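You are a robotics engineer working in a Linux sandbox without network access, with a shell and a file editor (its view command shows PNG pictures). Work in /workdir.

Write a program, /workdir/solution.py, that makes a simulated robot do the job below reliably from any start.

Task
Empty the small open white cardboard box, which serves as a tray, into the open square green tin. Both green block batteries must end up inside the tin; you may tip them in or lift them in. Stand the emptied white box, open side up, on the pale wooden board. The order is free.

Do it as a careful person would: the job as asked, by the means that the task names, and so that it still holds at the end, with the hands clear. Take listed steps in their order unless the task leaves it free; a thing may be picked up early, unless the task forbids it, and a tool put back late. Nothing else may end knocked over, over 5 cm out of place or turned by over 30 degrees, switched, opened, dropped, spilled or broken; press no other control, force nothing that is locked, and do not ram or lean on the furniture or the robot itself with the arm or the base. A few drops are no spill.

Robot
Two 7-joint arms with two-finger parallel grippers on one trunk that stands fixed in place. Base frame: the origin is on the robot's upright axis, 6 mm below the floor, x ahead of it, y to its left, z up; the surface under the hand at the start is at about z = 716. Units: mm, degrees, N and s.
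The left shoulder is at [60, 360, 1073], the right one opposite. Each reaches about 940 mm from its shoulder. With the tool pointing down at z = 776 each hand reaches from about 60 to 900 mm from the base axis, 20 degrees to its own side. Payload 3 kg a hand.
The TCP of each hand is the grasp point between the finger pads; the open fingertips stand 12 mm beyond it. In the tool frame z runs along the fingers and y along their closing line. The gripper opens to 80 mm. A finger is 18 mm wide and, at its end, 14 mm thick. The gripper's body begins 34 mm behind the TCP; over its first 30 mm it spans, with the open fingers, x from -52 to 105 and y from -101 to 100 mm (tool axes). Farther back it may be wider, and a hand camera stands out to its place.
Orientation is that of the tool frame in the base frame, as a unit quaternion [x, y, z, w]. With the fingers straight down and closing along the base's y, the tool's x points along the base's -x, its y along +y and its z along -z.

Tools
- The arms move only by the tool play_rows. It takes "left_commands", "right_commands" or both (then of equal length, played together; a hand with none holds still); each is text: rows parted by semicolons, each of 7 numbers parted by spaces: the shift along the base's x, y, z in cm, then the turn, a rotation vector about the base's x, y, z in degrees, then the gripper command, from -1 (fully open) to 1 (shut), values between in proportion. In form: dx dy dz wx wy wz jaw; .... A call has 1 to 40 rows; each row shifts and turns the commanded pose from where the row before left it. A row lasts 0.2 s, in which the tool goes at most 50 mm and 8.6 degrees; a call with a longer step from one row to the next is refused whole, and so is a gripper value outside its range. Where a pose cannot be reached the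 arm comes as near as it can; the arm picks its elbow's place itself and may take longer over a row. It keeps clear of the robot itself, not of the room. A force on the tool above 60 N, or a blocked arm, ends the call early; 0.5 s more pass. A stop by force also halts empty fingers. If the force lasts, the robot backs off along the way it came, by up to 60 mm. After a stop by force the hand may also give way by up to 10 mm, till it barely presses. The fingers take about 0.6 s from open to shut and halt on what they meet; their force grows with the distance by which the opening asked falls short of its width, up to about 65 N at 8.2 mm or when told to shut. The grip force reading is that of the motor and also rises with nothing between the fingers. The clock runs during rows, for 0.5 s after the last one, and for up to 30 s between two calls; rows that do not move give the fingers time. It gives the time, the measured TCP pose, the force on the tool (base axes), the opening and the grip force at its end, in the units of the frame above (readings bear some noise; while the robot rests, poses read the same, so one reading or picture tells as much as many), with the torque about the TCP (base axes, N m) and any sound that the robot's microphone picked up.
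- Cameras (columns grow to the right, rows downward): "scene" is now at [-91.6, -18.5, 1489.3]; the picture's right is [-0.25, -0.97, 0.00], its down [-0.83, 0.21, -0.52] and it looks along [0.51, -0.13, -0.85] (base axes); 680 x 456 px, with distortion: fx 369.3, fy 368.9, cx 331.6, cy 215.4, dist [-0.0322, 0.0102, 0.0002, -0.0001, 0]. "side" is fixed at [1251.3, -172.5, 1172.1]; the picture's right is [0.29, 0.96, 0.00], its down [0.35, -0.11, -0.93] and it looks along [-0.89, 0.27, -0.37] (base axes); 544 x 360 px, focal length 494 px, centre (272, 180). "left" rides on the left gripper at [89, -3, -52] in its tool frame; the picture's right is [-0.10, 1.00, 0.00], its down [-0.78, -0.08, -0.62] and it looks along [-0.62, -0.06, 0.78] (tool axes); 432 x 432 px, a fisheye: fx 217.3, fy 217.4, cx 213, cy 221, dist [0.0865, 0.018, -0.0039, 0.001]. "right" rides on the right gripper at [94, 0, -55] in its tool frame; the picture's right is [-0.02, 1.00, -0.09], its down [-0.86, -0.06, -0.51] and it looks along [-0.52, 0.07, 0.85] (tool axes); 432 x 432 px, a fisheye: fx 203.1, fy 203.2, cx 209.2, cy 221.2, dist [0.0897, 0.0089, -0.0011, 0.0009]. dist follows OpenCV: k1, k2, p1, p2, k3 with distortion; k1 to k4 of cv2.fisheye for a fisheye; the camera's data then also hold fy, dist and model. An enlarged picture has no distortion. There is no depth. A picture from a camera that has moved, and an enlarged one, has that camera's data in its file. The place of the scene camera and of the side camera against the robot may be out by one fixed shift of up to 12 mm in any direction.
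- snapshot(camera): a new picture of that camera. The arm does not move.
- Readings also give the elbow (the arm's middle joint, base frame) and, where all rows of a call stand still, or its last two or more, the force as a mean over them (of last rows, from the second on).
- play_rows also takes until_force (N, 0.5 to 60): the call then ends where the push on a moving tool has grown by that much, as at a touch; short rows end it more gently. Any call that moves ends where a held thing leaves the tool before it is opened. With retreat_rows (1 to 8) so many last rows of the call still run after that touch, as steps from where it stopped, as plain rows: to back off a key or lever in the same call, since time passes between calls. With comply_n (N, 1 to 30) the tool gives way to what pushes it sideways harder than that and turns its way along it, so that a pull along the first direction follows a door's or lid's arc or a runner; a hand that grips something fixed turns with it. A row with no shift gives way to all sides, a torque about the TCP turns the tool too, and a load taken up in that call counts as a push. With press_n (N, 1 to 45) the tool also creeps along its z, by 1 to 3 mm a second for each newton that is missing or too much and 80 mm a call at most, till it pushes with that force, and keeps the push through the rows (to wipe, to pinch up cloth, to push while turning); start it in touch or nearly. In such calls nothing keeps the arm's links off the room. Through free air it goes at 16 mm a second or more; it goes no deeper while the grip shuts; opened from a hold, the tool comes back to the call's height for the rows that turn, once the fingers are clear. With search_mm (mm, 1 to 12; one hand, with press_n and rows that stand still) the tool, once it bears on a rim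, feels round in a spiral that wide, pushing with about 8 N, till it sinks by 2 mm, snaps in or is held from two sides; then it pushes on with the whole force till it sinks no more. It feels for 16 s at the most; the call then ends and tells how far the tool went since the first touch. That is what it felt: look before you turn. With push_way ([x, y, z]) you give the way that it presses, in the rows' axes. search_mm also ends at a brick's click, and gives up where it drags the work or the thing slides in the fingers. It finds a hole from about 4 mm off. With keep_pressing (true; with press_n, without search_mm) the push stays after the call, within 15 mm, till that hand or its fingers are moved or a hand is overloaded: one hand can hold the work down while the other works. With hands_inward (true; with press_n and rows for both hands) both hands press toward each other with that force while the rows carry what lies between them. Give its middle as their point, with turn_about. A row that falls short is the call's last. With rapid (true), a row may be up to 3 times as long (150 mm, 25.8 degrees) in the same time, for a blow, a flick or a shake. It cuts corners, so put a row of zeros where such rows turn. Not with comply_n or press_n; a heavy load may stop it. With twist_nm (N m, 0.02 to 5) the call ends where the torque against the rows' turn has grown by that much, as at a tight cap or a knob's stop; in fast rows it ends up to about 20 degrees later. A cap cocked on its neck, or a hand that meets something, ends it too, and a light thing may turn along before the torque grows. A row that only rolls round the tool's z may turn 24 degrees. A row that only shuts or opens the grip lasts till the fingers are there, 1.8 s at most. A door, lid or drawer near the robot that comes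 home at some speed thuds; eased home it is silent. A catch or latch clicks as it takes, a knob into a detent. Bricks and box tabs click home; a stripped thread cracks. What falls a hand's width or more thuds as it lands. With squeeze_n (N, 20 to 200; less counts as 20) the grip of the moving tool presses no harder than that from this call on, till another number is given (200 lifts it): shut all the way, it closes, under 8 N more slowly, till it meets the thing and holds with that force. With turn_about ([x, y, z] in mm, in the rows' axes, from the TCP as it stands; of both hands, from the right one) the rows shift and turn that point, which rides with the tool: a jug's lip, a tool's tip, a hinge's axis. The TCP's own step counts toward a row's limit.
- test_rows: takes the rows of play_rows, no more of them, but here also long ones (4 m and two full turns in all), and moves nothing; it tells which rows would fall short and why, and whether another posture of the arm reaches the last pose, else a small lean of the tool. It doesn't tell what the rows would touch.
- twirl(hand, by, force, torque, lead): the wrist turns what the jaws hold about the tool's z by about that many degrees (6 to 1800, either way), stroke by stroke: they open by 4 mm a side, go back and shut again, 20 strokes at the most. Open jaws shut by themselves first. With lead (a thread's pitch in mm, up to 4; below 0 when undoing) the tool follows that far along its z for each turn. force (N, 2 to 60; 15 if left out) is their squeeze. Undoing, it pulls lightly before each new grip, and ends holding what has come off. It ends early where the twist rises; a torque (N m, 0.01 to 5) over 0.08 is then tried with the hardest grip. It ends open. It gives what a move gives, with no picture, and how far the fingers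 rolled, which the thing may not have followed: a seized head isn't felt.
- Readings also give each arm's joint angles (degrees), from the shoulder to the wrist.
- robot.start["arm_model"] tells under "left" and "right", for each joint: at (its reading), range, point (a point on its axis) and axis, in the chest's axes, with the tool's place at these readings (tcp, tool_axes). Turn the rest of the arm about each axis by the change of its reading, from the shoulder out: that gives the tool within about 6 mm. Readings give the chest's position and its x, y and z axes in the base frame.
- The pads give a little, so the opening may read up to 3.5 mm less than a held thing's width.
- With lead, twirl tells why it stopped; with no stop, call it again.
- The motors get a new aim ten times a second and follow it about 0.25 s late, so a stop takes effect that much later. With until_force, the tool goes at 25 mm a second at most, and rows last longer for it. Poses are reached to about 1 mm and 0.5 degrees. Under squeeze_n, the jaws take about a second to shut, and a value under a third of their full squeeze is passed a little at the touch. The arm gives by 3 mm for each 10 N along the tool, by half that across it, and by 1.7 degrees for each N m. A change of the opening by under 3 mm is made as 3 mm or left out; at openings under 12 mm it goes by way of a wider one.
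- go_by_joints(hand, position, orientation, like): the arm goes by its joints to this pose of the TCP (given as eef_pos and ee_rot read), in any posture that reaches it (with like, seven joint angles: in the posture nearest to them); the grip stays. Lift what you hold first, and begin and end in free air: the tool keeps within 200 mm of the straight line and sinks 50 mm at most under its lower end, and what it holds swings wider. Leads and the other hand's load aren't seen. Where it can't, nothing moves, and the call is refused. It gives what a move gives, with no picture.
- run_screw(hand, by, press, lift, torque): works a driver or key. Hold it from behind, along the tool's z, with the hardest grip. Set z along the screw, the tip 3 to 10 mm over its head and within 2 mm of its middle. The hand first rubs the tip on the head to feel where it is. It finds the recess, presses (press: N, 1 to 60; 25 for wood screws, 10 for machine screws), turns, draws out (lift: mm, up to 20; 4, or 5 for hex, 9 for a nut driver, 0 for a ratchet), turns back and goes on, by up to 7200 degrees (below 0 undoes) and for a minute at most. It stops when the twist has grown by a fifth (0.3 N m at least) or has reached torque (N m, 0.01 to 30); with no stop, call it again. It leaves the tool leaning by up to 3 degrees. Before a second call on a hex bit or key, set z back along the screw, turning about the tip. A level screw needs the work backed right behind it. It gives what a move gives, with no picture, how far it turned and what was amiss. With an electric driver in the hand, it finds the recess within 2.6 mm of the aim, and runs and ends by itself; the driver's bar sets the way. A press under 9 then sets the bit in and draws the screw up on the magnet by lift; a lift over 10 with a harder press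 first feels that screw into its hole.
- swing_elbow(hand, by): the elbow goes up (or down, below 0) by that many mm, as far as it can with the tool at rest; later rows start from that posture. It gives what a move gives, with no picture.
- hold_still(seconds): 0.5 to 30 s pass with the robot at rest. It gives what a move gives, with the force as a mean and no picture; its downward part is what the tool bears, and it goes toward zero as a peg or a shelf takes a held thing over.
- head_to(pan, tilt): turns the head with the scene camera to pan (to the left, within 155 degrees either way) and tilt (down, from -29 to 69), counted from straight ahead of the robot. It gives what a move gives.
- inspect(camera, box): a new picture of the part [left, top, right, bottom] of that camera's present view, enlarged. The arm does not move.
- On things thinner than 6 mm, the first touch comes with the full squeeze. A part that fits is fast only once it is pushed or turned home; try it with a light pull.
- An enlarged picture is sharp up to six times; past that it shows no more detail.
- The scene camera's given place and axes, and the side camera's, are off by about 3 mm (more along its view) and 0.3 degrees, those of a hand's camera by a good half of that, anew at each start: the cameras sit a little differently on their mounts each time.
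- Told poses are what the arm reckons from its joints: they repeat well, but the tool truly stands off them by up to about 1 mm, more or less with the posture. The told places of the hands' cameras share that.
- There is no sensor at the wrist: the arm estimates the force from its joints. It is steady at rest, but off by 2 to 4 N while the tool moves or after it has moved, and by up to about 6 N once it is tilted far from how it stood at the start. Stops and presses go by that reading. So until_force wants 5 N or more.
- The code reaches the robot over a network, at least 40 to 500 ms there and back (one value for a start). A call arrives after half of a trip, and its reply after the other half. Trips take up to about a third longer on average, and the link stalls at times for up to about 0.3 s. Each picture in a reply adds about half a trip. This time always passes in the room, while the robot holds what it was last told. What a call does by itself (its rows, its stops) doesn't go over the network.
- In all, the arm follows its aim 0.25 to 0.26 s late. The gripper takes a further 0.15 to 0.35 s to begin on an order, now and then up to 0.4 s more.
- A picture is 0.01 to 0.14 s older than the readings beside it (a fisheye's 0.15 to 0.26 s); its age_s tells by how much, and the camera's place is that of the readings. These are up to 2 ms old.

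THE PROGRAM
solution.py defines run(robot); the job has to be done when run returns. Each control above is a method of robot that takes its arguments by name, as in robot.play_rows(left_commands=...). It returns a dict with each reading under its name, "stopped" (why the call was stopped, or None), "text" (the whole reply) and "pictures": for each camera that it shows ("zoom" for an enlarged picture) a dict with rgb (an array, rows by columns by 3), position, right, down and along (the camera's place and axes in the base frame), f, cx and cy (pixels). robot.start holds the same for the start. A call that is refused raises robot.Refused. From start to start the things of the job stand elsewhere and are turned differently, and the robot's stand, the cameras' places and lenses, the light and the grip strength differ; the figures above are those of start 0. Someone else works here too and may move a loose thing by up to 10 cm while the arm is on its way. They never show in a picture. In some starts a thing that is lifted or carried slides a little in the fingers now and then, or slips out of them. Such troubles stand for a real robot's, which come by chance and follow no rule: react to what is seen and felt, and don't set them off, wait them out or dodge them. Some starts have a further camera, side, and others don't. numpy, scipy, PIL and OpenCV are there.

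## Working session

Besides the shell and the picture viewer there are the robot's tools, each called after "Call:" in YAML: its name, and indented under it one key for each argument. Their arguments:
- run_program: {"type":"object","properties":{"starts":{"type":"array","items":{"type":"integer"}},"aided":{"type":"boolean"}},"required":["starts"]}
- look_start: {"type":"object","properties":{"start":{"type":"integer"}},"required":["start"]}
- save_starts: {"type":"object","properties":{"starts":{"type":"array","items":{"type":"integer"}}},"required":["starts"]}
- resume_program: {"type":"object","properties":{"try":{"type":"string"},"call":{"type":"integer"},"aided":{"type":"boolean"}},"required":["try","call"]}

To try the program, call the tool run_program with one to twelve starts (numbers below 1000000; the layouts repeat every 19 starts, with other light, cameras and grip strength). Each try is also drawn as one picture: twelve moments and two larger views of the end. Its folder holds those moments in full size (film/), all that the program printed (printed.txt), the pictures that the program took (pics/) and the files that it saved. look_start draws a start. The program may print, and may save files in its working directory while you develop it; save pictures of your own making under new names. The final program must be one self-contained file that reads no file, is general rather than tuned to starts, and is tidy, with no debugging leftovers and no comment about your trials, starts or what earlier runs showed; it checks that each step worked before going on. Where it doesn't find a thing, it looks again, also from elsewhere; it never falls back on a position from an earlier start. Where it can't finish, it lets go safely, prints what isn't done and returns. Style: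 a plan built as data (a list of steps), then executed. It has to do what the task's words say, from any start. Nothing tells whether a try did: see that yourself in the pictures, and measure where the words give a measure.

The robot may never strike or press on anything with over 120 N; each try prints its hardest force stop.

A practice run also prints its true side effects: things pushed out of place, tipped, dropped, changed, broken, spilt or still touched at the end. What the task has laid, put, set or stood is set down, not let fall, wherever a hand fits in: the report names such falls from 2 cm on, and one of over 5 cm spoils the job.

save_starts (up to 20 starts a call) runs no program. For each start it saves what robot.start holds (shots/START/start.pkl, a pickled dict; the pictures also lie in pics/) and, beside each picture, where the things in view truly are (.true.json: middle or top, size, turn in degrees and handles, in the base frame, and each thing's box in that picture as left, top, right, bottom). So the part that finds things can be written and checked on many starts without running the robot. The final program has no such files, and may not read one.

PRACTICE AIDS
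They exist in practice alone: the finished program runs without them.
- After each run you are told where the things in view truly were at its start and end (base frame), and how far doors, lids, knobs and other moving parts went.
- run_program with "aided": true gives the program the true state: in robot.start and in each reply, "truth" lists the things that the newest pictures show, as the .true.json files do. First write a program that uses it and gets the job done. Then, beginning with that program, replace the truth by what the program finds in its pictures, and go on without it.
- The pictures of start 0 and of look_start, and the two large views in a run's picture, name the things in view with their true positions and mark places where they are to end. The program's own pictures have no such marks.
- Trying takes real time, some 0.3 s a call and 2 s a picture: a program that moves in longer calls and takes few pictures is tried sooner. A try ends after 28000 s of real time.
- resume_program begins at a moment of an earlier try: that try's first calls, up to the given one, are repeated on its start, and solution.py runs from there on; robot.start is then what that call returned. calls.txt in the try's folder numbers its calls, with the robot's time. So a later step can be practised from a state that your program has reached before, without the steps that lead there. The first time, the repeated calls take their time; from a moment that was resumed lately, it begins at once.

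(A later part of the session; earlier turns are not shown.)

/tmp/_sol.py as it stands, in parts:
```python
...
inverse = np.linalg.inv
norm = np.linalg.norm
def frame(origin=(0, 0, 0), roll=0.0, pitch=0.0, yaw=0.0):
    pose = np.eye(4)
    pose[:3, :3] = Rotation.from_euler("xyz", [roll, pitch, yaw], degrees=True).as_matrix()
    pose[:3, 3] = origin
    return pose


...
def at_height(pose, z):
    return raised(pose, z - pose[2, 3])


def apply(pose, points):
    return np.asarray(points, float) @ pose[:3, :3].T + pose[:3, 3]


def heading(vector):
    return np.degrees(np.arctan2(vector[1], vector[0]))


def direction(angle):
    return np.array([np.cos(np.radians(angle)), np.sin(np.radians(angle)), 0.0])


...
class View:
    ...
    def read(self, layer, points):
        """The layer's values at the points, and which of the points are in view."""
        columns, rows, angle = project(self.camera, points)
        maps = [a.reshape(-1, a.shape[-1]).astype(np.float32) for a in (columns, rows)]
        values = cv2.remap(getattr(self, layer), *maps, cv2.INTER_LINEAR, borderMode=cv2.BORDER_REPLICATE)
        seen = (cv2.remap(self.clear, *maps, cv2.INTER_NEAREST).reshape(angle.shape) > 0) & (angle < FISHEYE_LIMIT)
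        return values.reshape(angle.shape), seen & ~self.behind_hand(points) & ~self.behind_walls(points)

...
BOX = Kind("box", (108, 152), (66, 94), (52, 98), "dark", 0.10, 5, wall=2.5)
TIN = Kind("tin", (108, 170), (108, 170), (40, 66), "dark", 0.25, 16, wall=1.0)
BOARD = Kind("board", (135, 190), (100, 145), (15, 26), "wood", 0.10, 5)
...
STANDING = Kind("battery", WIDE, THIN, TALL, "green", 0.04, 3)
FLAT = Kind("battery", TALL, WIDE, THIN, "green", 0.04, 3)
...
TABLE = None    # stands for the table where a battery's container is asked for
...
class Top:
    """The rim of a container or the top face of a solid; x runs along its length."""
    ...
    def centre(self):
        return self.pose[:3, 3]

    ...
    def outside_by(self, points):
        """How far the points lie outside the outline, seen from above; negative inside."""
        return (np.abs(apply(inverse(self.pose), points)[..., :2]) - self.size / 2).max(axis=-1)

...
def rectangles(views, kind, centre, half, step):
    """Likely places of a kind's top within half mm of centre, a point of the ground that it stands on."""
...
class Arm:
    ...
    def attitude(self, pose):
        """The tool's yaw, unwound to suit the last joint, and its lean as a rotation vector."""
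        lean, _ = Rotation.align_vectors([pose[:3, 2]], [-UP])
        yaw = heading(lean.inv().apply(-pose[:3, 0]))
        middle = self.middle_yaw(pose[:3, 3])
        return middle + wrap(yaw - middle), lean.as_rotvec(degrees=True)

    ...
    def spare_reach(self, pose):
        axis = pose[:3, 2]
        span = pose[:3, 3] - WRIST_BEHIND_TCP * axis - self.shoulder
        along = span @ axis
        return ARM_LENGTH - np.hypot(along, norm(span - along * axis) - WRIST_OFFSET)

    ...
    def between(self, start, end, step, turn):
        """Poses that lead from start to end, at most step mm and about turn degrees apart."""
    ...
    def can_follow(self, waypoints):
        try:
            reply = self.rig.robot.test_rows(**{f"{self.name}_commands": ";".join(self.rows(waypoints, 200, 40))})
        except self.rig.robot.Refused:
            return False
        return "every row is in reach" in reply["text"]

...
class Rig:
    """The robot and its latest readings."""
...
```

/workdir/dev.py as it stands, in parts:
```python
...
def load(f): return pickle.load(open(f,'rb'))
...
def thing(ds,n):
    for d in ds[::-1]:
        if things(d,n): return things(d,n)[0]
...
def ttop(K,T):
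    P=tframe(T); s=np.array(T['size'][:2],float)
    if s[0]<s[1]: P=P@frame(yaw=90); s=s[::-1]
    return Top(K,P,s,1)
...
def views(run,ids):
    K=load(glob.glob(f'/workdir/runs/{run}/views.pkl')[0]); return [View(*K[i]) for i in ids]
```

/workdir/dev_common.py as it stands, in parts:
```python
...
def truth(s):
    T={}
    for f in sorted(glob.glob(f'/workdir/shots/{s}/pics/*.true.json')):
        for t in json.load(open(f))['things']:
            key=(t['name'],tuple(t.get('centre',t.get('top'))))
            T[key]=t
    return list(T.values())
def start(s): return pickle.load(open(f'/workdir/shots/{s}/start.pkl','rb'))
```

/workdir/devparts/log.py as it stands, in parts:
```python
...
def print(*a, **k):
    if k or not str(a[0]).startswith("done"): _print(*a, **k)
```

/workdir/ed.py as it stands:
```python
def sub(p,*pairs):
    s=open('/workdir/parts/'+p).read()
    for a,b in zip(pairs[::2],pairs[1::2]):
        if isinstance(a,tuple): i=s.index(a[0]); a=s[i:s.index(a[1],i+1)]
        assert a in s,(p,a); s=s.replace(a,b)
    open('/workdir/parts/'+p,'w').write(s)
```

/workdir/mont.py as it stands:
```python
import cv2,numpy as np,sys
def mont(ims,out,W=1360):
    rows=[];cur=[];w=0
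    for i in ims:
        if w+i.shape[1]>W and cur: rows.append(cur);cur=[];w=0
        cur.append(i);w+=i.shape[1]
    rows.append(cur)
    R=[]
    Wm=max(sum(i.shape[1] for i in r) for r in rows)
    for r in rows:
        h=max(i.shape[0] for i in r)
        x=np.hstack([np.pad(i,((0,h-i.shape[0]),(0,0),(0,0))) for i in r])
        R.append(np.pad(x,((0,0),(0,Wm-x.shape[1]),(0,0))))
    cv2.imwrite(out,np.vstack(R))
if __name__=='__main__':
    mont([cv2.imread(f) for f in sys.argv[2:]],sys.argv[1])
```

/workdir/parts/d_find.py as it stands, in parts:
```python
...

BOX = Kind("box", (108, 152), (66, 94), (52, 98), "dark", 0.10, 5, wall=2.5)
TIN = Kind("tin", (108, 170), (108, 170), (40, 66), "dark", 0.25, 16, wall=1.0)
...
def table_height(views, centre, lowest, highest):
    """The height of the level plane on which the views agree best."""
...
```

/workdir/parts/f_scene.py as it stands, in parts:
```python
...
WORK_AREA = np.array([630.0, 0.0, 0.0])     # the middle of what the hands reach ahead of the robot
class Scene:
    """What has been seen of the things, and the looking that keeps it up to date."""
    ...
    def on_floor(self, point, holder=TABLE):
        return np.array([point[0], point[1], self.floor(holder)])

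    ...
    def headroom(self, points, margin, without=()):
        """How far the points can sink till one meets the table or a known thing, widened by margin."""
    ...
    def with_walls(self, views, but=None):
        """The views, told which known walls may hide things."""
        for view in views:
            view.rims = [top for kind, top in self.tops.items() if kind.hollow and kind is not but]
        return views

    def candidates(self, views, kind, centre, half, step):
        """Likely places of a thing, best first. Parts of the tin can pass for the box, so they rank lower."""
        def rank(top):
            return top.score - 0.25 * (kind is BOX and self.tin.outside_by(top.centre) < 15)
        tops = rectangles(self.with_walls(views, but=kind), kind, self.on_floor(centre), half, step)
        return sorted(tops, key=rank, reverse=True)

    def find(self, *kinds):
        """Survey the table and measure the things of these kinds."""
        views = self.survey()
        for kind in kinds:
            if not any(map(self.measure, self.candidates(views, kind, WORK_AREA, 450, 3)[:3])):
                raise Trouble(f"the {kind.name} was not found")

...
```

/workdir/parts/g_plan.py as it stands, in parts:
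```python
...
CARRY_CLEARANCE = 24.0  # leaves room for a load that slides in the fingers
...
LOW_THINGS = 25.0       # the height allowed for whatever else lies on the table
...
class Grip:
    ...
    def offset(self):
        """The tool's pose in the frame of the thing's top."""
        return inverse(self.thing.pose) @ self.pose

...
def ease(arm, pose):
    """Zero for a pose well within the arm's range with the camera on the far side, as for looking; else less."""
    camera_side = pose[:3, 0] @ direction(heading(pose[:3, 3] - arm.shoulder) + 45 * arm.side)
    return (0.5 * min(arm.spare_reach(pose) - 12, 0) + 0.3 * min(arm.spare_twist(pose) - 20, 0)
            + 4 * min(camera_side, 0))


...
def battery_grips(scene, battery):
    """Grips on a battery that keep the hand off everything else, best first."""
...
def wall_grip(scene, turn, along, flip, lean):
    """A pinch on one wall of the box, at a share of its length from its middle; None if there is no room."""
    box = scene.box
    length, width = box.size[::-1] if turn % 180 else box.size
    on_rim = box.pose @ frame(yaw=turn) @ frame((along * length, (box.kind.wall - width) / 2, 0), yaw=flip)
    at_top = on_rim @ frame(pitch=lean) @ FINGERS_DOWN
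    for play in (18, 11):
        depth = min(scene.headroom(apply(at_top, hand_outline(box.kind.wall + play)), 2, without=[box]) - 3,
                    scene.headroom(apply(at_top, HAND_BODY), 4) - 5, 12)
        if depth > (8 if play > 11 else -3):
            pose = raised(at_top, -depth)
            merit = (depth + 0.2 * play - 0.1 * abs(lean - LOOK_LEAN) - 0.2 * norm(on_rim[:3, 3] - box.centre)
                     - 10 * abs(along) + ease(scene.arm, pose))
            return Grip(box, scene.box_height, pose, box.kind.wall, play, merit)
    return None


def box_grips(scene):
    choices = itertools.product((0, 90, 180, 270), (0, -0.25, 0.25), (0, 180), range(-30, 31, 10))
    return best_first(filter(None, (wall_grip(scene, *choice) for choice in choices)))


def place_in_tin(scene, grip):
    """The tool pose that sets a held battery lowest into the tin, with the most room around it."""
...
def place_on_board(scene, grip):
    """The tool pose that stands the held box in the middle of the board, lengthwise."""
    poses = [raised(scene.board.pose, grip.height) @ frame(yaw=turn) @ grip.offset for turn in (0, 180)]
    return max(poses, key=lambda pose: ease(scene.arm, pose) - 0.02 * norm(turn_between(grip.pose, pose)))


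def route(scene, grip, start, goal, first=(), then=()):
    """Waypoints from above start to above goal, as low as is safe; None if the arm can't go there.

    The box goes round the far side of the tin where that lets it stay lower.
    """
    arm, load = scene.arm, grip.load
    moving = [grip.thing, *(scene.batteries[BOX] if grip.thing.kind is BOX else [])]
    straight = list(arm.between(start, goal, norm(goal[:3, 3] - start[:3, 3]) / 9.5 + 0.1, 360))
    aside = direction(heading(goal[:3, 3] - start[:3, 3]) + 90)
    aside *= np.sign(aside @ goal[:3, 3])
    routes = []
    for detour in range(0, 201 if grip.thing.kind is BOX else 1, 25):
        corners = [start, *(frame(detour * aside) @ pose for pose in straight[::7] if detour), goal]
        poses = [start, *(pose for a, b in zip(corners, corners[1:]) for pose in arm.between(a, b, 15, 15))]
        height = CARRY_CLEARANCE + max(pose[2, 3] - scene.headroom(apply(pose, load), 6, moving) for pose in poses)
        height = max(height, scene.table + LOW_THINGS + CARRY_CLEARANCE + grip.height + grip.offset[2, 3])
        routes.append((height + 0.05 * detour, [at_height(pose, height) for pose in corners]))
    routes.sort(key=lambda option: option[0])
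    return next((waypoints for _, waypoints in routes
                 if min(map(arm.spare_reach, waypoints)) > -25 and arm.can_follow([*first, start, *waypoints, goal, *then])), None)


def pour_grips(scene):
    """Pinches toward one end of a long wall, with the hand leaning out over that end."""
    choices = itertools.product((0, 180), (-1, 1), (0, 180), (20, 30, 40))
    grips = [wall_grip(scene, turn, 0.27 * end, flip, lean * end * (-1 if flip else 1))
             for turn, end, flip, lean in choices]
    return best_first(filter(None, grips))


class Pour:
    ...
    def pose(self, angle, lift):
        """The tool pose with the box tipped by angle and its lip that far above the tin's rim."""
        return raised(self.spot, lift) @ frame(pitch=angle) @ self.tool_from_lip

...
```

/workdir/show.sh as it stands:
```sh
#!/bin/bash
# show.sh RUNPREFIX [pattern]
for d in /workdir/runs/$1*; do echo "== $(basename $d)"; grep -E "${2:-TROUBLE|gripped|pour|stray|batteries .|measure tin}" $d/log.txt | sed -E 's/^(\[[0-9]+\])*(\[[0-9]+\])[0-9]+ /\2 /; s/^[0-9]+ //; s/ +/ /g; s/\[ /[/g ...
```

```bash
cd /workdir && cat dev.py ed.py && ls runs/014_start18 && grep -E "measure (tin|board)" runs/014_start18/log.txt | head -5
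```

```text
import glob,pickle,time,sys,os
src=''.join(open(f).read() for f in sorted(glob.glob('/workdir/parts/*.py')))
open('/tmp/_sol.py','w').write(src)
exec(compile(src,'/tmp/_sol.py','exec'))
from mont import mont
FILES=sorted(glob.glob('/workdir/runs/*/data.pkl'))
def load(f): return pickle.load(open(f,'rb'))
def mk(d): return View(d['pic'],*d['tools'][d['cam']]) if d['cam'] in d['tools'] else View(d['pic'])
def tagged(D,tag): return [d for d in D if d['tag']==tag]
def things(d,n):
    t=d['truth']; t=t['things'] if isinstance(t,dict) else t
    return [x for x in t if x['name']==n]
def thing(ds,n):
    for d in ds[::-1]:
        if things(d,n): return things(d,n)[0]
def name(f): return f.split('/')[-2].replace('_start','/')
def tframe(t): return frame([*t['centre'][:2],t['foot_top_z'][1]],yaw=t['yaw'])
N={'box':'inner box','tin':'biscuit tin','board':'pine board'}
np.set_printoptions(suppress=True,linewidth=200,precision=1)
def ttop(K,T):
    P=tframe(T); s=np.array(T['size'][:2],float)
    if s[0]<s[1]: P=P@frame(yaw=90); s=s[::-1]
    return Top(K,P,s,1)
def upto(D,d): return D[:[i for i,x in enumerate(D) if x is d][0]+1]
_names={STANDING:"S",FLAT:"F",ON_EDGE:"E"}
Top.__repr__=lambda t:"<%s %s y%.0f t%.0f %s %.2f>"%(_names.get(t.kind,t.kind.name),np.round(t.centre).astype(int),t.yaw,t.tilt,np.round(t.size).astype(int),t.score)
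LOG=print
def views(run,ids):
    K=load(glob.glob(f'/workdir/runs/{run}/views.pkl')[0]); return [View(*K[i]) for i in ids]
def sub(p,*pairs):
    s=open('/workdir/parts/'+p).read()
    for a,b in zip(pairs[::2],pairs[1::2]):
        if isinstance(a,tuple): i=s.index(a[0]); a=s[i:s.index(a[1],i+1)]
        assert a in s,(p,a); s=s.replace(a,b)
    open('/workdir/parts/'+p,'w').write(s)
calls.txt
film
film.png
log.txt
pics
printed.txt
solution.py
views.pkl
[0][1][2][3][4][5][6]2 measure board <board [ 444 -277  745] y31 t0 [151 113] 0.92>
[7][8][9]2 measure tin <tin [628 -78 773] y14 t0 [131 131] 0.95>
[14][15][16]8 measure tin <tin [621 -81 773] y13 t0 [131 131] 0.92>
[22][23][24]12 measure tin <tin [622 -83 773] y13 t0 [131 131] 0.95>
[36][37][38]22 measure tin <tin [622 -82 773] y13 t0 [131 131] 0.95>
```

```bash
cd /workdir && cat t4.py; echo ------; cat t3.py; ls shots | tr '\n' ' '; ls runs | tr '\n' ' '
```

```text
from dev import *
import re
KK={'box':BOX,'tin':TIN,'board':BOARD}
rng=np.random.default_rng(0)
def sides(V,top,reach):
    P,S,I=map(np.array,zip(*(edge_points(v,top,reach) for v in V)))
    miss=(apply(inverse(top.pose),P)*OUTWARD[:,None]).sum(-1)+I-np.tile(top.size/2,2)[:,None]
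    ok=np.nan_to_num(S)*(abs(miss)<2); n=np.isfinite(S).sum((0,2)); s=ok.sum((0,2))
    return s.sum()/max(n.sum(),1), np.min((s+1.5)/(n+2))
R={}
for f in sorted(glob.glob('runs/01[1-9]*/log.txt')):
    K=load(f.replace('log.txt','views.pkl'))
    for l in open(f):
        m=re.match(r'((?:\[\d+\])+)\d+ now <(\w+) \[(.*?)\] y(\S+) t\d+ \[(.*?)\]',l)
        if not m or m[2] not in KK: continue
        V=[View(*K[int(i)]) for i in re.findall(r'\d+',m[1])][-2 if m[2]=='board' else -1:]
        top=Top(KK[m[2]],frame(np.array(m[3].split(),float),yaw=float(m[4])),np.array(m[5].split(),float))
        if m[2]=='board':
            H=V[0].hand; c=top.pose.copy(); c[2,3]=H[2,3]+12
            for v in V: v.hide(apply(c,block((*-top.size*(.41,.34),-top.size[0]*.39),(*top.size*(.41,.34),0))))
        for k in range(9):
            sh=direction(rng.uniform(0,360))*(rng.uniform(20,100) if k else 3)
            t=replace(top,pose=frame(sh)@top.pose); n=fit(V,t,"x y yaw",(12,7,4,2.5))
            d=norm(n.centre-t.centre)
            R.setdefault((m[2],k>0),[]).append((d,n.score,*sides(V,n,8),*sides(V,n,4)))
np.set_printoptions(precision=2)
for k,v in sorted(R.items()):
    v=np.array(v); w=v[v[:,0]<8]
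    print(k,len(v),len(w)); print(np.percentile(w,[100,90,50] if k[1] else [0,10,50],axis=0))
------
from dev import *
E=[]
for f in FILES:
    D=load(f)
    for tag in sys.argv[1:]:
        ds=tagged(D,tag)
        if not ds: continue
        V=[mk(d) for d in ds]; U=upto(D,ds[-1])
        box,tin=[ttop(K,thing(U,N[K.name])) for K in(BOX,TIN)]; tz=thing(U,'biscuit tin')['foot_top_z'][0]
        for v in V: v.rims=[box,tin]
        B=max([things(d,'block battery') for d in ds],key=len)
        c=ds[0]['pic']['position'].copy(); c[2]=tz+2
        t=time.time(); C=[]
        for K in(STANDING,FLAT,ON_EDGE):
            C+=(rectangles(V,K,c,90,1.5) if tag!='mess' else rectangles(V,K,np.array([650,0,tz+2]),320,2.5))
        out=''
        for r in apart(C)[:4]:
            q=fit(V,r,reaches=(3,2))
            b=min(B,key=lambda b:norm(tframe(b)[:3,3]-q.centre)) if B else None
            e=q.centre-tframe(b)[:3,3] if b else np.ones(3)*99
            out+=' %s %.2f/%.2f'%('S' if r.kind is STANDING else 'F' if r.kind is FLAT else 'E',r.score,q.score)+(' %s h%d t%d|'%(np.round(e).astype(int),np.diff(b['foot_top_z'])[0],b['tilt']) if norm(e)<13 else ' -%d|'%norm(e))
        print(name(f),tag,len(B),out,'%.1fs'%(time.time()-t),flush=True)
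0 1 10 11 12 13 14 15 16 17 18 2 3 4 5 6 7 8 9 002_start0 003_start0 004_start0 005_start0 005_start1 006_start10 006_start11 006_start12 006_start13 006_start2 006_start3 006_start4 006_start5 006_start6 006_start7 006_start8 006_start9 007_start14 007_start15 007_start16 007_start17 007_start18 007_start19 007_start20 007_start7 008_start21 008_start22 008_start23 008_start24 008_start25 008_start26 008_start27 008_start28 008_start29 008_start30 008_start31 008_start7 009_start2 009_start4 010_start32 010_start33 010_start34 010_start35 010_start36 010_start37 010_start38 010_start39 010_start41 010_start43 010_start44 010_start45 011_start0 011_start9 012_start21 012_start24 012_start28 012_start38 012_start7 013_start1 013_start3 013_start5 013_start9 014_start10 014_start18 014_start2 014_start4 014_start6 014_start8 
```

```bash
cd /workdir && cat > fake.py <<'E'
from dev import *
class Refused(Exception): pass
class FakeRobot:
    Refused=Refused
    def __init__(s,n=0): s.start=load(f'/workdir/shots/{n}/start.pkl')
def fake_scene(n=0):
    rig=Rig(FakeRobot(n)); rig.left.can_follow=lambda w: True
    return Scene(rig.left)
def T(kind,c,yaw,size): return Top(kind,frame(c,yaw=yaw),np.array(size,float),1)
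E
cat > /tmp/a.py <<'E'
from fake import *
s=fake_scene(18); s.table=725; s.box_height=62
s.tops={BOARD:T(BOARD,(444,-277,745),31,(151,113)),TIN:T(TIN,(622,-82,773),13,(131,131)),BOX:T(BOX,(443,-276,807),30,(124,77))}
b=T(FLAT,(722,-184,742),155,(43,25)); s.batteries[TABLE]=[b]; s.batteries[TIN]=[T(STANDING,(605,-107,772),38,(26,17))]
print(s.tin.outside_by(b.centre))
for g in battery_grips(s,b)[:10]: print(g.merit,g.width,g.play,g.offset[:3,3],s.arm.attitude(g.pose),s.arm.spare_reach(g.pose),s.arm.spare_reach(g.hover), route(s,g,g.pose,place_in_tin(s,g)) is not None)
E
PYTHONPATH=. python3 /tmp/a.py; grep -n test_rows runs/014_start18/calls.txt | sed -n 1,14p | cut -c1-400
```

```text
28:28 45.6 s test_rows
35:35 58.0 s test_rows
51:51 80.4 s test_rows
58:58 91.4 s test_rows
90:90 147.3 s test_rows
91:91 147.9 s test_rows
92:92 148.5 s test_rows
93:93 150.9 s test_rows
94:94 151.3 s test_rows
100:100 162.9 s test_rows
130:130 213.5 s test_rows
131:131 213.8 s test_rows
161:161 261.8 s test_rows
162:162 262.4 s test_rowsTraceback (most recent call last):
  File "/tmp/a.py", line 1, in <module>
    from fake import *
  File "/workdir/fake.py", line 1, in <module>
    from dev import *
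  File "/workdir/dev.py", line 4, in <module>
    exec(compile(src,'/tmp/_sol.py','exec'))
    ~~~~^^^^^^^^^^^^^^^^^^^^^^^^^^^^^^^^^^^^
  File "/tmp/_sol.py", line 7, in <module>
    import cv2
ModuleNotFoundError: No module named 'cv2'
```

View /workdir/runs/014_start18/film.png

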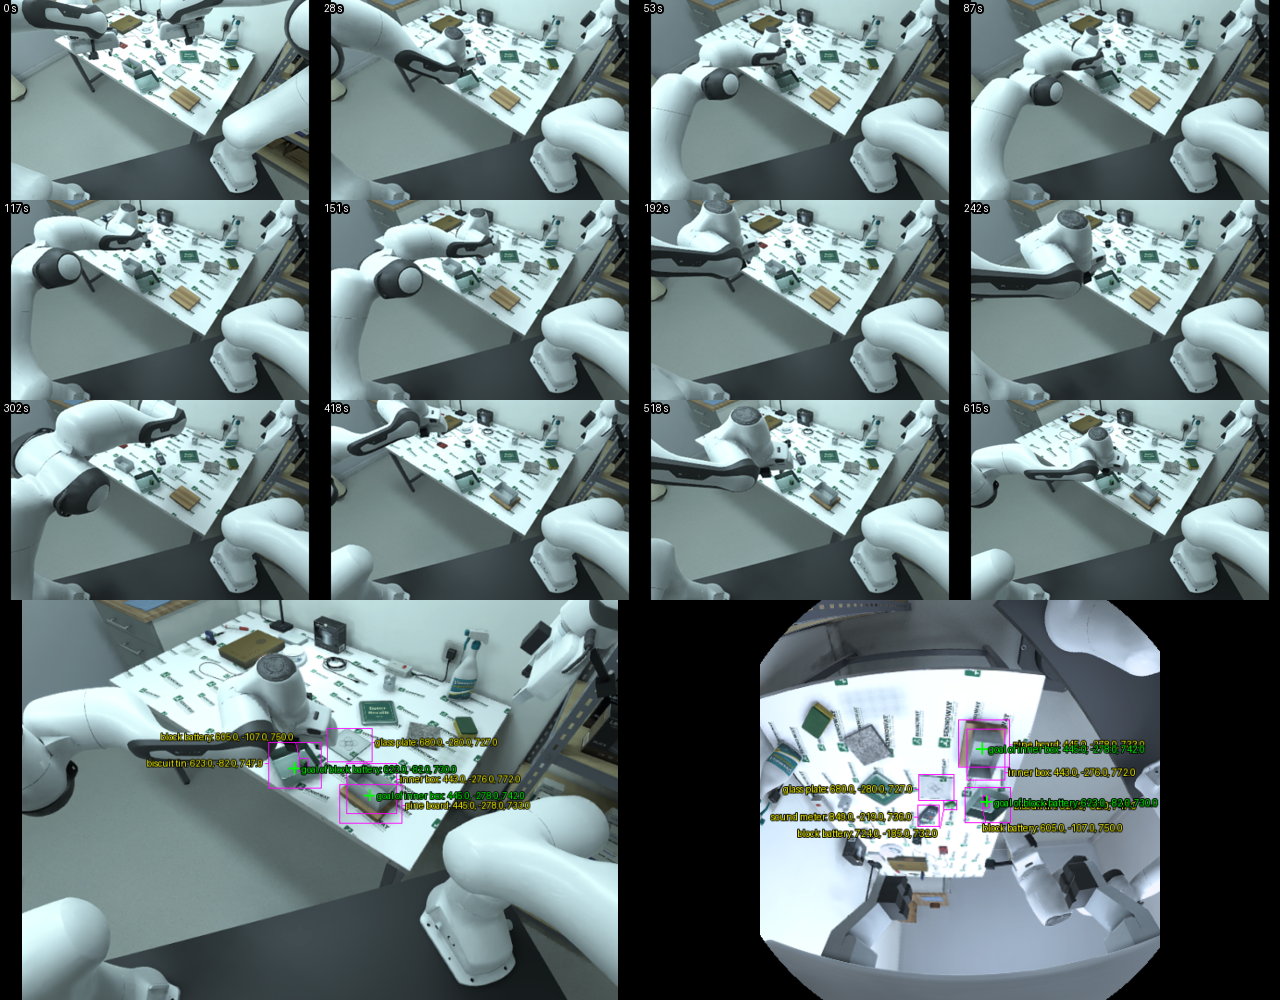

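```bash
cd /workdir && echo $PYTHONPATH; python3 - < /tmp/a.py
```

```text
56.38085204248051
2.8797347614502087 25.0 14 [ 0.  -0.  -0.6] (np.float64(-205.00000000000003), array([ -8.5, -18.1,   0. ])) -5.5315449983756935 10.007102903859163 True
-1.942749514134107 25.0 14 [ 0.  -0.  -1.1] (np.float64(-205.00000000000003), array([ -6.3, -13.6,   0. ])) -17.044536385485117 -3.258161010087065 True
-8.43048229873824 25.0 14 [ 0.  -0.  -1.6] (np.float64(-205.00000000000003), array([-4.2, -9.1,  0. ])) -30.099911327178802 -17.864322742229547 True
-15.505183687293822 25.0 14 [ 0.  -0.  -2.3] (np.float64(-205.00000000000003), array([-2.1, -4.5,  0. ])) -44.532891250927946 -33.63431910569693 False
-19.935615819678112 25.0 14 [ 0.  -0.  -2.3] (np.float64(-25.0), array([-2.1, -4.5,  0. ])) -44.532891250927946 -33.63431910569693 False
-23.084535715807988 25.0 14 [ 0. -0. -3.] (np.float64(-205.00000000000003), array([0., 0., 0.])) -60.169071431615976 -50.386536063379936 False
-26.528071541641467 25.0 14 [ 0. -0. -3.] (np.float64(-25.0), array([0., 0., 0.])) -60.169071431615976 -50.386536063379936 False
-26.72291980429411 43.0 14 [ 0. -0. -1.] (np.float64(-115.00000000000003), array([0., 0., 0.])) -59.84583960858822 -50.386536063379936 False
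-27.106129392235676 43.0 14 [ 0. -0.  1.] (np.float64(-115.00000000000003), array([-4.5,  2.1,  0. ])) -55.692957059308355 -46.201346515189584 False
-28.010352484630904 43.0 14 [ 0.  -0.   3.2] (np.float64(-115.00000000000003), array([-9.1,  4.2,  0. ])) -52.09440871208085 -42.49602168923411 False
```

```bash
cd /workdir && cp -r parts backup/parts_v3
ls shots/2 shots/2/pics; python3 -c "
import json;d=json.load(open('shots/2/pics/'+sorted(f for f in __import__('os').listdir('shots/2/pics') if 'true' in f)[0]));print(str(d)[:900])"; ./show.sh 01[12] 'TROUBLE| set ' 200
```

```text
shots/2:
pics
start.pkl

shots/2/pics:
000_left.json
000_left.png
000_left.true.json
000_right.json
000_right.png
000_right.true.json
000_scene.json
000_scene.png
000_scene.true.json
000_side.json
000_side.png
000_side.true.json
{'time_s': 0.0, 'things': [{'name': 'block battery', 'centre': [807.0, 170.0, 733.0], 'size': [25.0, 16.0, 45.0], 'yaw': -130.0, 'tilt': 0, 'foot_top_z': [710.0, 756.0], 'box': [184, 282, 196, 293]}, {'name': 'biscuit tin', 'centre': [554.0, -6.0, 732.0], 'size': [120.0, 120.0, 52.0], 'yaw': -31.0, 'tilt': 0, 'foot_top_z': [706.0, 758.0], 'box': [35, 139, 118, 235]}, {'name': 'block battery', 'centre': [773.0, 129.0, 733.0], 'size': [25.0, 16.0, 45.0], 'yaw': -130.0, 'tilt': 0, 'foot_top_z': [710.0, 756.0], 'box': [162, 273, 176, 285]}, {'name': 'inner box', 'centre': [790.0, 149.0, 736.0], 'size': [122.0, 75.0, 59.0], 'yaw': -130.0, 'tilt': 0, 'foot_top_z': [706.0, 766.0], 'box': [144, 249, 212, 307]}, {'name': 'pine board top', 'top': [537.0, -200.0, 725.0], 'size': [103.0, 141.0], 'yaw': -35.0}, {'name': 'pine board', 'centre': [537.0, -200.0, 716.0], 'size': [113.0, 150.0, 19.0], 'ya
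== 011_start0
set 0.31 stopped in row 29 (left hand): the force on the tool changed by as much as was asked; the commanded pose now lies on the row's line, as far along as the tool got
set 0.31 stopped in row 29 (left hand): the force on the tool changed by as much as was asked; the commanded pose now lies on the row's line, as far along as the tool got
set 4.94 stopped in row 14 (left hand): the force on the tool changed by as much as was asked; the commanded pose now lies on the row's line, as far along as the tool got
== 011_start9
set 0.05 stopped in row 32 (left hand): the force on the tool changed by as much as was asked; the commanded pose now lies on the row's line, as far along as the tool got
set 0.08 stopped in row 32 (left hand): the force on the tool changed by as much as was asked; the commanded pose now lies on the row's line, as far along as the tool got
set 2.75 stopped in row 13 (left hand): the force on the tool changed by as much as was asked; the commanded pose now lies on the row's line, as far along as the tool got
== 012_start21
TROUBLE stopped in row 4 (left hand): the held thing left the tool
TROUBLE the box has moved
TROUBLE the box has moved
set 2.00 the force on the tool changed
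set 4.56 the force on the tool changed
set -0.52 the force on the tool changed
== 012_start24
TROUBLE stopped in row 13 (left hand): the held thing left the tool
set -3.61 the force on the tool changed
TROUBLE stopped in row 4 (left hand): the held thing left the tool
TROUBLE stopped in row 4 (left hand): the held thing left the tool
set -1.70 the force on the tool changed
set -3.46 the force on the tool changed
== 012_start28
set -0.90 the force on the tool changed
TROUBLE the left hand fell short of its pose
TROUBLE the left hand fell short of its pose
TROUBLE the left hand fell short of its pose
TROUBLE the left hand fell short of its pose
TROUBLE the left hand fell short of its pose
TROUBLE the left hand fell short of its pose
TROUBLE stopped in row 4 (left hand): the held thing left the tool
set -2.08 the force on the tool changed
set 3.48 the force on the tool changed
== 012_start38
set 0.00 the force on the tool changed
set -1.67 the force on the tool changed
TROUBLE the jaws missed the box
set 4.32 the force on the tool changed
== 012_start7
set 0.70 the force on the tool changed
set 3.72 the force on the tool changed
set 4.21 the force on the tool changed
```

```bash
cd /workdir && cat >> fake.py <<'E'
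import json
def true_scene(n):
    s=fake_scene(n); th={}
    for f in glob.glob(f'/workdir/shots/{n}/pics/*.true.json'):
        for t in json.load(open(f))['things']: th.setdefault(t['name'],{})[str(t.get('centre'))]=t
    for K in (BOARD,TIN,BOX): s.tops[K]=ttop(K,list(th[N[K.name]].values())[0])
    s.table=list(th['biscuit tin'].values())[0]['foot_top_z'][0]; s.box_height=s.box.z-s.table
    s.batteries[BOX]=[ttop(STANDING,t) for t in th.get('block battery',{}).values()]
    s.truth=th
    return s
E
python3 - <<'E'
from ed import sub
sub('g_plan.py',('def route(','def pour_grips'),'''def detours(scene, start, goal):
    """The corners of ways from start to goal round the far side of the tin, each with its width."""
    line = list(scene.arm.between(start, goal, 20, 360))
    abreast = np.argmin([norm((pose[:3, 3] - scene.tin.centre)[:2]) for pose in line])
    aside = direction(heading(goal[:3, 3] - start[:3, 3]) + 90)
    aside *= np.sign(aside @ goal[:3, 3])
    for width, spread in itertools.product(range(20, 201, 20), (2, 4, 6)):
        ends = np.clip((abreast - spread, abreast + spread), 0, len(line) - 1)
        yield [frame(width * aside) @ line[end] for end in ends], width


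def route(scene, grip, start, goal, first=(), then=()):
    """Waypoints from above start to above goal, as low as is safe; None if the arm can't go there.

    The box goes round the tin where that lets it stay lower.
    """
    arm, is_box = scene.arm, grip.thing.kind is BOX
    moving = [grip.thing, *(scene.batteries[BOX] if is_box else [])]
    lowest = scene.table + LOW_THINGS + grip.height + grip.offset[2, 3]
    routes = []
    for bends, width in [([], 0), *(detours(scene, start, goal) if is_box else [])]:
        corners = [start, *bends, goal]
        poses = [start, *(pose for a, b in zip(corners, corners[1:]) for pose in arm.between(a, b, 15, 15))]
        height = max(lowest, *(pose[2, 3] - scene.headroom(apply(pose, grip.load), 6, moving) for pose in poses))
        waypoints = [at_height(pose, height + CARRY_CLEARANCE) for pose in corners]
        if min(map(arm.spare_reach, waypoints)) > -10:
            routes.append((height + 0.02 * width, waypoints))
    routes.sort(key=lambda option: option[0])
    return next((waypoints for _, waypoints in routes if arm.can_follow([*first, start, *waypoints, goal, *then])), None)


''',
"- 10 * abs(along) + ease(scene.arm, pose))","- 10 * abs(along) - 0.03 * norm(pose[:3, 3] - scene.arm.shoulder) + ease(scene.arm, pose))")
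E
python3 - <<'E'
from fake import *
for n in range(19):
    try: s=true_scene(n)
    except KeyError as e: print(n,'missing',e); continue
    s.batteries[BOX]=[]; t=time.time(); out=''
    for g in box_grips(s)[:4]:
        goal=place_on_board(s,g); r=route(s,g,g.pose,goal)
        out+=' | %s h%d r%d'%(g.offset[:2,3].round().astype(int), r[0][2,3]-g.offset[2,3]-g.height-s.table, min(map(s.arm.spare_reach,r))) if r else ' | none'
    print(n,s.box.centre[:2],s.tin.centre[:2],s.board.centre[:2],out,'%.1f'%(time.time()-t))
E
```

```text
0 [757. 164.] [595.  43.] [ 521. -182.]  | [  0 -36] h49 r81 | [  0 -36] h49 r86 | [  0 -36] h49 r78 | [ 0 36] h49 r13 1.9
1 [742. 138.] [597.  10.] [ 405. -207.]  | [  0 -41] h49 r23 | [  0 -41] h49 r15 | [  0 -41] h49 r6 | [ 0 41] h84 r66 2.5
2 [790. 149.] [554.  -6.] [ 537. -200.]  | [  0 -36] h49 r80 | [  0 -36] h49 r90 | [  0 -36] h49 r76 | [ 0 36] h49 r12 1.9
3 [787. 221.] [652. 122.] [ 481. -159.]  | [  0 -41] h49 r37 | [  0 -41] h49 r25 | [  0 -41] h49 r10 | [ 0 41] h83 r60 2.5
4 [772.  44.] [583. -26.] [ 449. -238.]  | [  0 -37] h49 r44 | [  0 -37] h49 r41 | [  0 -37] h49 r37 | [ 0 37] h71 r21 2.0
5 [816. 193.] [551.   9.] [ 515. -198.]  | [  0 -42] h49 r32 | [  0 -42] h49 r46 | [  0 -42] h49 r53 | [ 0 42] h81 r10 2.5
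6 [830. 113.] [729. -55.] [ 541. -227.]  | [  0 -38] h77 r61 | [  0 -38] h77 r47 | [  0 -38] h77 r32 | [  0 -38] h77 r14 2.2
7 [739. 132.] [581. -45.] [ 459. -186.]  | [  0 -36] h49 r1 | [  0 -36] h49 r8 | [  0 -36] h49 r3 | [ 0 36] h76 r71 1.8
8 [734. 137.] [588.   7.] [ 435. -191.]  | [  0 -36] h49 r45 | [  0 -36] h49 r40 | [  0 -36] h49 r31 | [ 0 36] h74 r87 1.9
9 [829.  61.] [542. -62.] [ 467. -285.]  | [  0 -42] h49 r49 | [  0 -42] h49 r34 | [  0 -42] h49 r16 | [ 35 -42] h49 r64 2.5
10 [778. 131.] [565.  10.] [ 457. -223.]  | [  0 -41] h49 r89 | [  0 -41] h49 r80 | [  0 -41] h49 r70 | [ 0 41] h49 r9 2.3
11 [772.  48.] [693. -82.] [ 469. -241.]  | [  0 -36] h72 r87 | [  0 -36] h72 r75 | [  0 -36] h72 r60 | [ 0 36] h72 r20 1.9
12 [809. 226.] [636.  -7.] [ 527. -173.]  | [  0 -41] h74 r112 | [  0 -41] h74 r97 | [  0 -41] h74 r79 | [ 0 41] h74 r38 2.4
13 [774.  92.] [562. -33.] [ 470. -215.]  | [  0 -36] h49 r64 | [  0 -36] h49 r56 | [  0 -36] h49 r46 | [ 0 36] h49 r-5 1.8
14 [804. 168.] [646. -72.] [ 515. -225.]  | [  0 -42] h82 r72 | [  0 -42] h82 r85 | [  0 -42] h82 r69 | [ 0 42] h82 r-3 2.3
15 [764.  53.] [628. -51.] [ 454. -233.]  | [  0 -36] h74 r92 | [  0 -36] h74 r84 | [  0 -36] h74 r69 | [ 0 36] h74 r29 1.8
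16 [766. 156.] [637.   7.] [ 429. -213.]  | [  0 -41] h49 r-7 | [  0 -41] h79 r121 | [  0 -41] h79 r102 | [ 0 41] h79 r63 2.4
17 [778.   9.] [591. -91.] [ 469. -282.]  | [  0 -36] h49 r25 | [  0 -36] h49 r16 | [  0 -36] h49 r5 | [  0 -36] h49 r-8 1.9
18 [782.  -7.] [629. -78.] [ 444. -277.]  | [  0 -37] h71 r56 | [  0 -37] h71 r44 | [  0 -37] h71 r29 | [  0 -37] h71 r66 1.9
```

```bash
cd /workdir && python3 - <<'E'
from ed import sub
sub('g_plan.py',('def detours(','def route('),'''def leaned_out(arm, pose):
    """The pose, leaned away from the shoulder by as little as brings it within reach."""
    axis = direction(heading(pose[:3, 3] - arm.shoulder) - 90)
    leaned = pose.copy()
    for angle in range(0, 21, 5):
        leaned[:3, :3] = Rotation.from_rotvec(angle * axis, degrees=True).as_matrix() @ pose[:3, :3]
        if arm.spare_reach(leaned) > 0:
            break
    return leaned


def detours(scene, start, goal):
    """The bends of ways from start to goal round the far side of the tin, each with its width."""
    line = list(scene.arm.between(start, goal, 20, 360))
    abreast = np.argmin([norm((pose[:3, 3] - scene.tin.centre)[:2]) for pose in line])
    aside = direction(heading(goal[:3, 3] - start[:3, 3]) + 90)
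    aside *= np.sign(aside @ goal[:3, 3])
    for width, spread in itertools.product(range(20, 201, 20), (2, 4, 6)):
        ends = np.clip((abreast - spread, abreast + spread), 0, len(line) - 1)
        yield [leaned_out(scene.arm, frame(width * aside) @ line[end]) for end in ends], width


''')
E
cat > t6.py <<'E'
from fake import *
for n in range(19):
    s=true_scene(n)
    s.batteries[BOX]=[]; t=time.time(); out=''
    for g in box_grips(s)[:2]:
        goal=place_on_board(s,g); r=route(s,g,g.pose,goal)
        out+=' | %s h%d r%d'%(g.offset[:2,3].round().astype(int), r[0][2,3]-g.offset[2,3]-g.height-s.table, min(map(s.arm.spare_reach,r)))+' tilt %d'%max(replace(s.box,pose=p@inverse(g.offset)).tilt for p in r)+str([tuple(int(x) for x in (p@inverse(g.offset))[:2,3]) for p in r[1:-1]]) if r else ' | none'
    g=box_grips(s)[0]; r=route(s,g,g.pose,place_on_board(s,g))
    P=np.vstack([apply(p,g.load[::7]) for a,b in zip(r,r[1:]) for p in s.arm.between(a,b,10,10)])
    near=[]
    for k,v in s.truth.items():
        for t_ in v.values():
            if 'foot_top_z' in t_ and k not in N.values() and 'battery' not in k:
                d=ttop(BOARD,t_).outside_by(P).min()
                if d<60: near.append((k,int(d),int(t_['foot_top_z'][1]-s.table)))
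    print(n,out.split('|')[1],near,'%.1f'%(time.time()-t))
E
python3 t6.py
```

```text
0  [  0 -36] h49 r81 tilt 0[(761, 64), (626, -133)]  [('glass plate', -21, 7), ('sound meter', 25, 25)] 1.6
1  [  0 -41] h49 r23 tilt 0[(802, -28), (641, -194)]  [('glass plate', -65, 9), ('sound meter', -29, 29)] 2.0
2  [  0 -36] h49 r80 tilt 0[(691, -21), (599, -148)]  [('glass plate', 15, 9)] 1.6
3  [  0 -41] h49 r37 tilt 0[(855, 115), (709, -67)]  [('glass plate', -55, 8)] 2.0
4  [  0 -37] h49 r44 tilt 0[(707, -118), (648, -170)]  [('glass plate', -57, 7)] 1.7
5  [  0 -42] h49 r32 tilt 0[(764, -6), (624, -186)]  [] 2.1
6  [  0 -38] h73 r2 tilt 19[(881, -34), (732, -211)]  [('glass plate', -63, 8)] 1.8
7  [  0 -36] h49 r11 tilt 5[(782, -60), (629, -233)]  [('glass plate', -63, 7), ('biscuit tin lid', 49, 14), ('sound meter', 26, 25)] 1.6
8  [  0 -36] h49 r45 tilt 0[(759, -42), (655, -156)]  [('glass plate', -61, 7), ('sound meter', -25, 25)] 1.7
9  [  0 -42] h49 r49 tilt 0[(668, -148), (610, -203)]  [('glass plate', -12, 8)] 2.1
10  [  0 -41] h49 r89 tilt 0[(704, -70), (650, -129)]  [('glass plate', -50, 9)] 2.1
11  [  0 -36] h72 r87 tilt 0[]  [('glass plate', 48, 7)] 1.8
12  [  0 -41] h49 r8 tilt 9[(852, -20), (717, -211)]  [('glass plate', -65, 8), ('sound meter', -29, 28)] 2.2
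13  [  0 -36] h49 r64 tilt 0[(720, -75), (609, -187)]  [('glass plate', -47, 7)] 1.8
14  [  0 -42] h49 r0 tilt 15[(826, -67), (686, -253)]  [('glass plate', -65, 9)] 2.2
15  [  0 -36] h49 r9 tilt 5[(802, -73), (633, -229)]  [('glass plate', -57, 7), ('sound meter', -12, 25)] 1.8
16  [  0 -41] h49 r8 tilt 4[(843, -23), (683, -201)]  [('glass plate', -66, 8)] 2.2
17  [  0 -36] h49 r25 tilt 0[(760, -90), (583, -256)]  [('glass plate', -14, 7)] 1.7
18  [  0 -37] h49 r9 tilt 14[(810, -107), (629, -256)]  [('glass plate', -49, 8)] 1.7
```

```bash
cd /workdir && cat t1.py | head -30; nproc; sed -i 's/(66, 94), (52, 98)/(66, 94), (52, 134)/' parts/d_find.py && cat > /tmp/a.py <<'E'
from fake import *
import re
from multiprocessing import Pool
def one(f):
    run=f.split('/')[-2]; L=open(f).read()
    def first(k):
        m=re.search(r'measure %s <%s \[(.*?)\] y(\S+) t\d+ \[(.*?)\]'%(k,k),L); return T({'box':BOX,'tin':TIN,'board':BOARD}[k],np.array(m[1].split(),float),float(m[2]),np.array(m[3].split(),float))
    s=fake_scene(); V=views(run,range(4)); s.table=table_height(V,WORK_AREA,650,900); s.tops={TIN:first('tin')}
    b=first('box'); C=s.candidates(V,BOX,WORK_AREA,450,3)[:3]
    return run+' '+' '.join('%.2f d%d h%d|'%(c.score,norm(c.centre-b.centre),c.z-s.table) for c in C)
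cv2.setNumThreads(1)
with Pool(4) as p:
    for r in p.map(one,sorted(glob.glob('runs/01[1-4]*/log.txt'))): print(r)
for run,ids,tin,tz in (('014_start6',range(50,54),T(TIN,(729,-55,793),42,(130,130)),740),('014_start8',range(40,44),T(TIN,(588,7,755),0,(130,130)),705)):
    s=true_scene(int(run[9:])); del s.tops[BOX]
    print(s.tin,s.table,s.candidates(views(run,ids),BOX,WORK_AREA,450,3)[:4])
E
python3 - < /tmp/a.py
```

```text
from dev import *
N={'box':'inner box','tin':'biscuit tin','board':'pine board'}
for f in FILES:
    D=load(f)
    for tag in('survey','mess'):
        ds=tagged(D,tag); V=[mk(d) for d in ds]
        t=time.time(); z0=V[0].eye[2]
        z=table_height(V,np.array([650,0,0]),z0-520,z0-270); tz=thing(ds,'biscuit tin')['foot_top_z'][0]
        out='%s %s dz %.1f (%.1fs)'%(name(f),tag[:4],z-tz,time.time()-t)
        for K in(BOX,TIN,BOARD):
            t=time.time(); R=rectangles(V,K,np.array([650,-20,z]),450,3); T=thing(ds,N[K.name]) or thing(D,N[K.name]); P=tframe(T)
            ok=[norm((r.centre-P[:3,3])[:2])<15 for r in R]
            out+=' | %s %s %s %.1fs'%(K.name,' '.join('%s%.2f'%('*' if o else '',r.score) for r,o in zip(R[:3],ok)),np.round(R[0].centre-P[:3,3]).astype(int),time.time()-t)
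        print(out,flush=True)
2multiprocessing.pool.RemoteTraceback: 
"""
Traceback (most recent call last):
  File "<stdin>", line 8, in one
  File "<stdin>", line 7, in first
TypeError: 'NoneType' object is not subscriptable
"""

The above exception was the direct cause of the following exception:

Traceback (most recent call last):
  File "<stdin>", line 13, in <module>
TypeError: 'NoneType' object is not subscriptable
```

```bash
cd /workdir && sed -i "s/01\[1-4\]/01[2-4]/; s/Pool(4)/Pool(2)/; s/measure %s <%s/measure.*?%.0s<%s/" /tmp/a.py && time python3 - < /tmp/a.py
```

```text
012_start21 0.50 d6 h53| 0.46 d402 h53| 0.26 d282 h130|
012_start24 0.56 d5 h67| 0.36 d464 h58| 0.26 d97 h130|
012_start28 0.50 d8 h58| 0.27 d279 h53| 0.26 d440 h62|
012_start38 0.41 d4 h53| 0.30 d393 h58| 0.23 d496 h80|
012_start7 0.46 d6 h58| 0.36 d393 h62| 0.31 d372 h116|
013_start1 0.55 d3 h62| 0.34 d441 h67| 0.32 d493 h53|
013_start3 0.50 d12 h53| 0.44 d457 h62| 0.28 d399 h94|
013_start5 0.49 d3 h67| 0.45 d465 h58| 0.28 d447 h121|
013_start9 0.44 d13 h53| 0.26 d274 h53| 0.24 d458 h121|
014_start10 0.61 d16 h53| 0.38 d441 h67| 0.38 d456 h98|
014_start18 0.61 d5 h53| 0.33 d364 h71| 0.32 d376 h80|
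014_start2 0.45 d7 h53| 0.43 d399 h53| 0.29 d279 h130|
014_start4 0.53 d8 h53| 0.28 d425 h53| 0.27 d344 h125|
014_start6 0.52 d5 h53| 0.33 d96 h121| 0.32 d419 h58|
014_start8 0.54 d4 h53| 0.37 d435 h53| 0.29 d390 h103|
<tin [729 -55 795] y-139 t0 [127 127] 1.00> 742.0 [<box [ 784 -184  796] y130 t0 [144  78] 0.36>, <box [717 -15 854] y45 t0 [126  84] 0.58>, <box [ 532 -200  827] y35 t0 [126  72] 0.33>, <box [800  72 832] y40 t0 [114  66] 0.33>]
<tin [588   7 756] y-95 t0 [137 137] 1.00> 706.0 [<box [ 814 -303  760] y50 t0 [114  72] 0.50>, <box [ 781 -264  760] y140 t0 [150  96] 0.40>, <box [ 460 -191  773] y45 t0 [132  96] 0.31>, <box [ 730 -308  836] y45 t0 [150  96] 0.29>]
real	0m34.754s
user	0m59.054s
sys	0m0.691s
```

```bash
cd /workdir && python3 - <<'E'
from ed import sub
sub('f_scene.py',('    def candidates(','    def find('),'''    def candidates(self, views, kind, centre, half, step):
        """Likely places of a thing, best first: not far from its last place, and no part of the tin's rim."""
        def likely(top):
            if kind is BOX and self.tin.outside_by(top.centre) < 15 and top.z < self.tin.z + 15:
                return False
            return kind not in self.tops or norm(top.centre - self.tops[kind].centre) < 220
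        return list(filter(likely, rectangles(self.with_walls(views, but=kind), kind, self.on_floor(centre), half, step)))

''')
E
cat > /tmp/b.py <<'E'
from fake import *
for run,ids in (('014_start6',range(50,54)),('014_start8',range(40,44)),('014_start8',range(56,60)),('014_start2',range(75,79))):
    s=true_scene(int(run[9:])); del s.tops[BOX]
    print(s.tin,s.table,s.candidates(views(run,ids),BOX,WORK_AREA,450,3)[:4])
from PIL import Image
ims=[v.camera['rgb'] for r,i in (('014_start6',(50,51,53)),('014_start8',(40,41,43)),('014_start2',(76,77,78))) for v in views(r,i)]
Image.fromarray(np.vstack([np.hstack(ims[i:i+3]) for i in (0,3,6)])).save('/tmp/m.png')
E
python3 - < /tmp/b.py
```

```text
<tin [729 -55 795] y-139 t0 [127 127] 1.00> 742.0 [<box [717 -15 854] y45 t0 [126  84] 0.58>, <box [ 784 -184  796] y130 t0 [144  78] 0.36>, <box [ 532 -200  827] y35 t0 [126  72] 0.33>, <box [800  72 832] y40 t0 [114  66] 0.33>]
<tin [588   7 756] y-95 t0 [137 137] 1.00> 706.0 [<box [ 814 -303  760] y50 t0 [114  72] 0.50>, <box [650  29 809] y35 t0 [126  78] 0.49>, <box [ 781 -264  760] y140 t0 [150  96] 0.40>, <box [ 460 -191  773] y45 t0 [132  96] 0.31>]
<tin [588   7 756] y-95 t0 [137 137] 1.00> 706.0 [<box [652  26 809] y35 t0 [120  72] 0.49>, <box [ 811 -297  760] y50 t0 [120  84] 0.39>, <box [ 767 -256  836] y150 t0 [138  78] 0.32>, <box [ 607 -340  827] y110 t0 [120  84] 0.25>]
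<tin [554  -6 758] y-31 t0 [120 120] 1.00> 706.0 [<box [ 895 -245  760] y110 t0 [132  96] 0.40>, <box [ 654 -102  796] y50 t0 [126  66] 0.31>, <box [ 518 -171  760] y60 t0 [150  96] 0.26>, <box [ 579 -199  800] y55 t0 [120  66] 0.24>]
```

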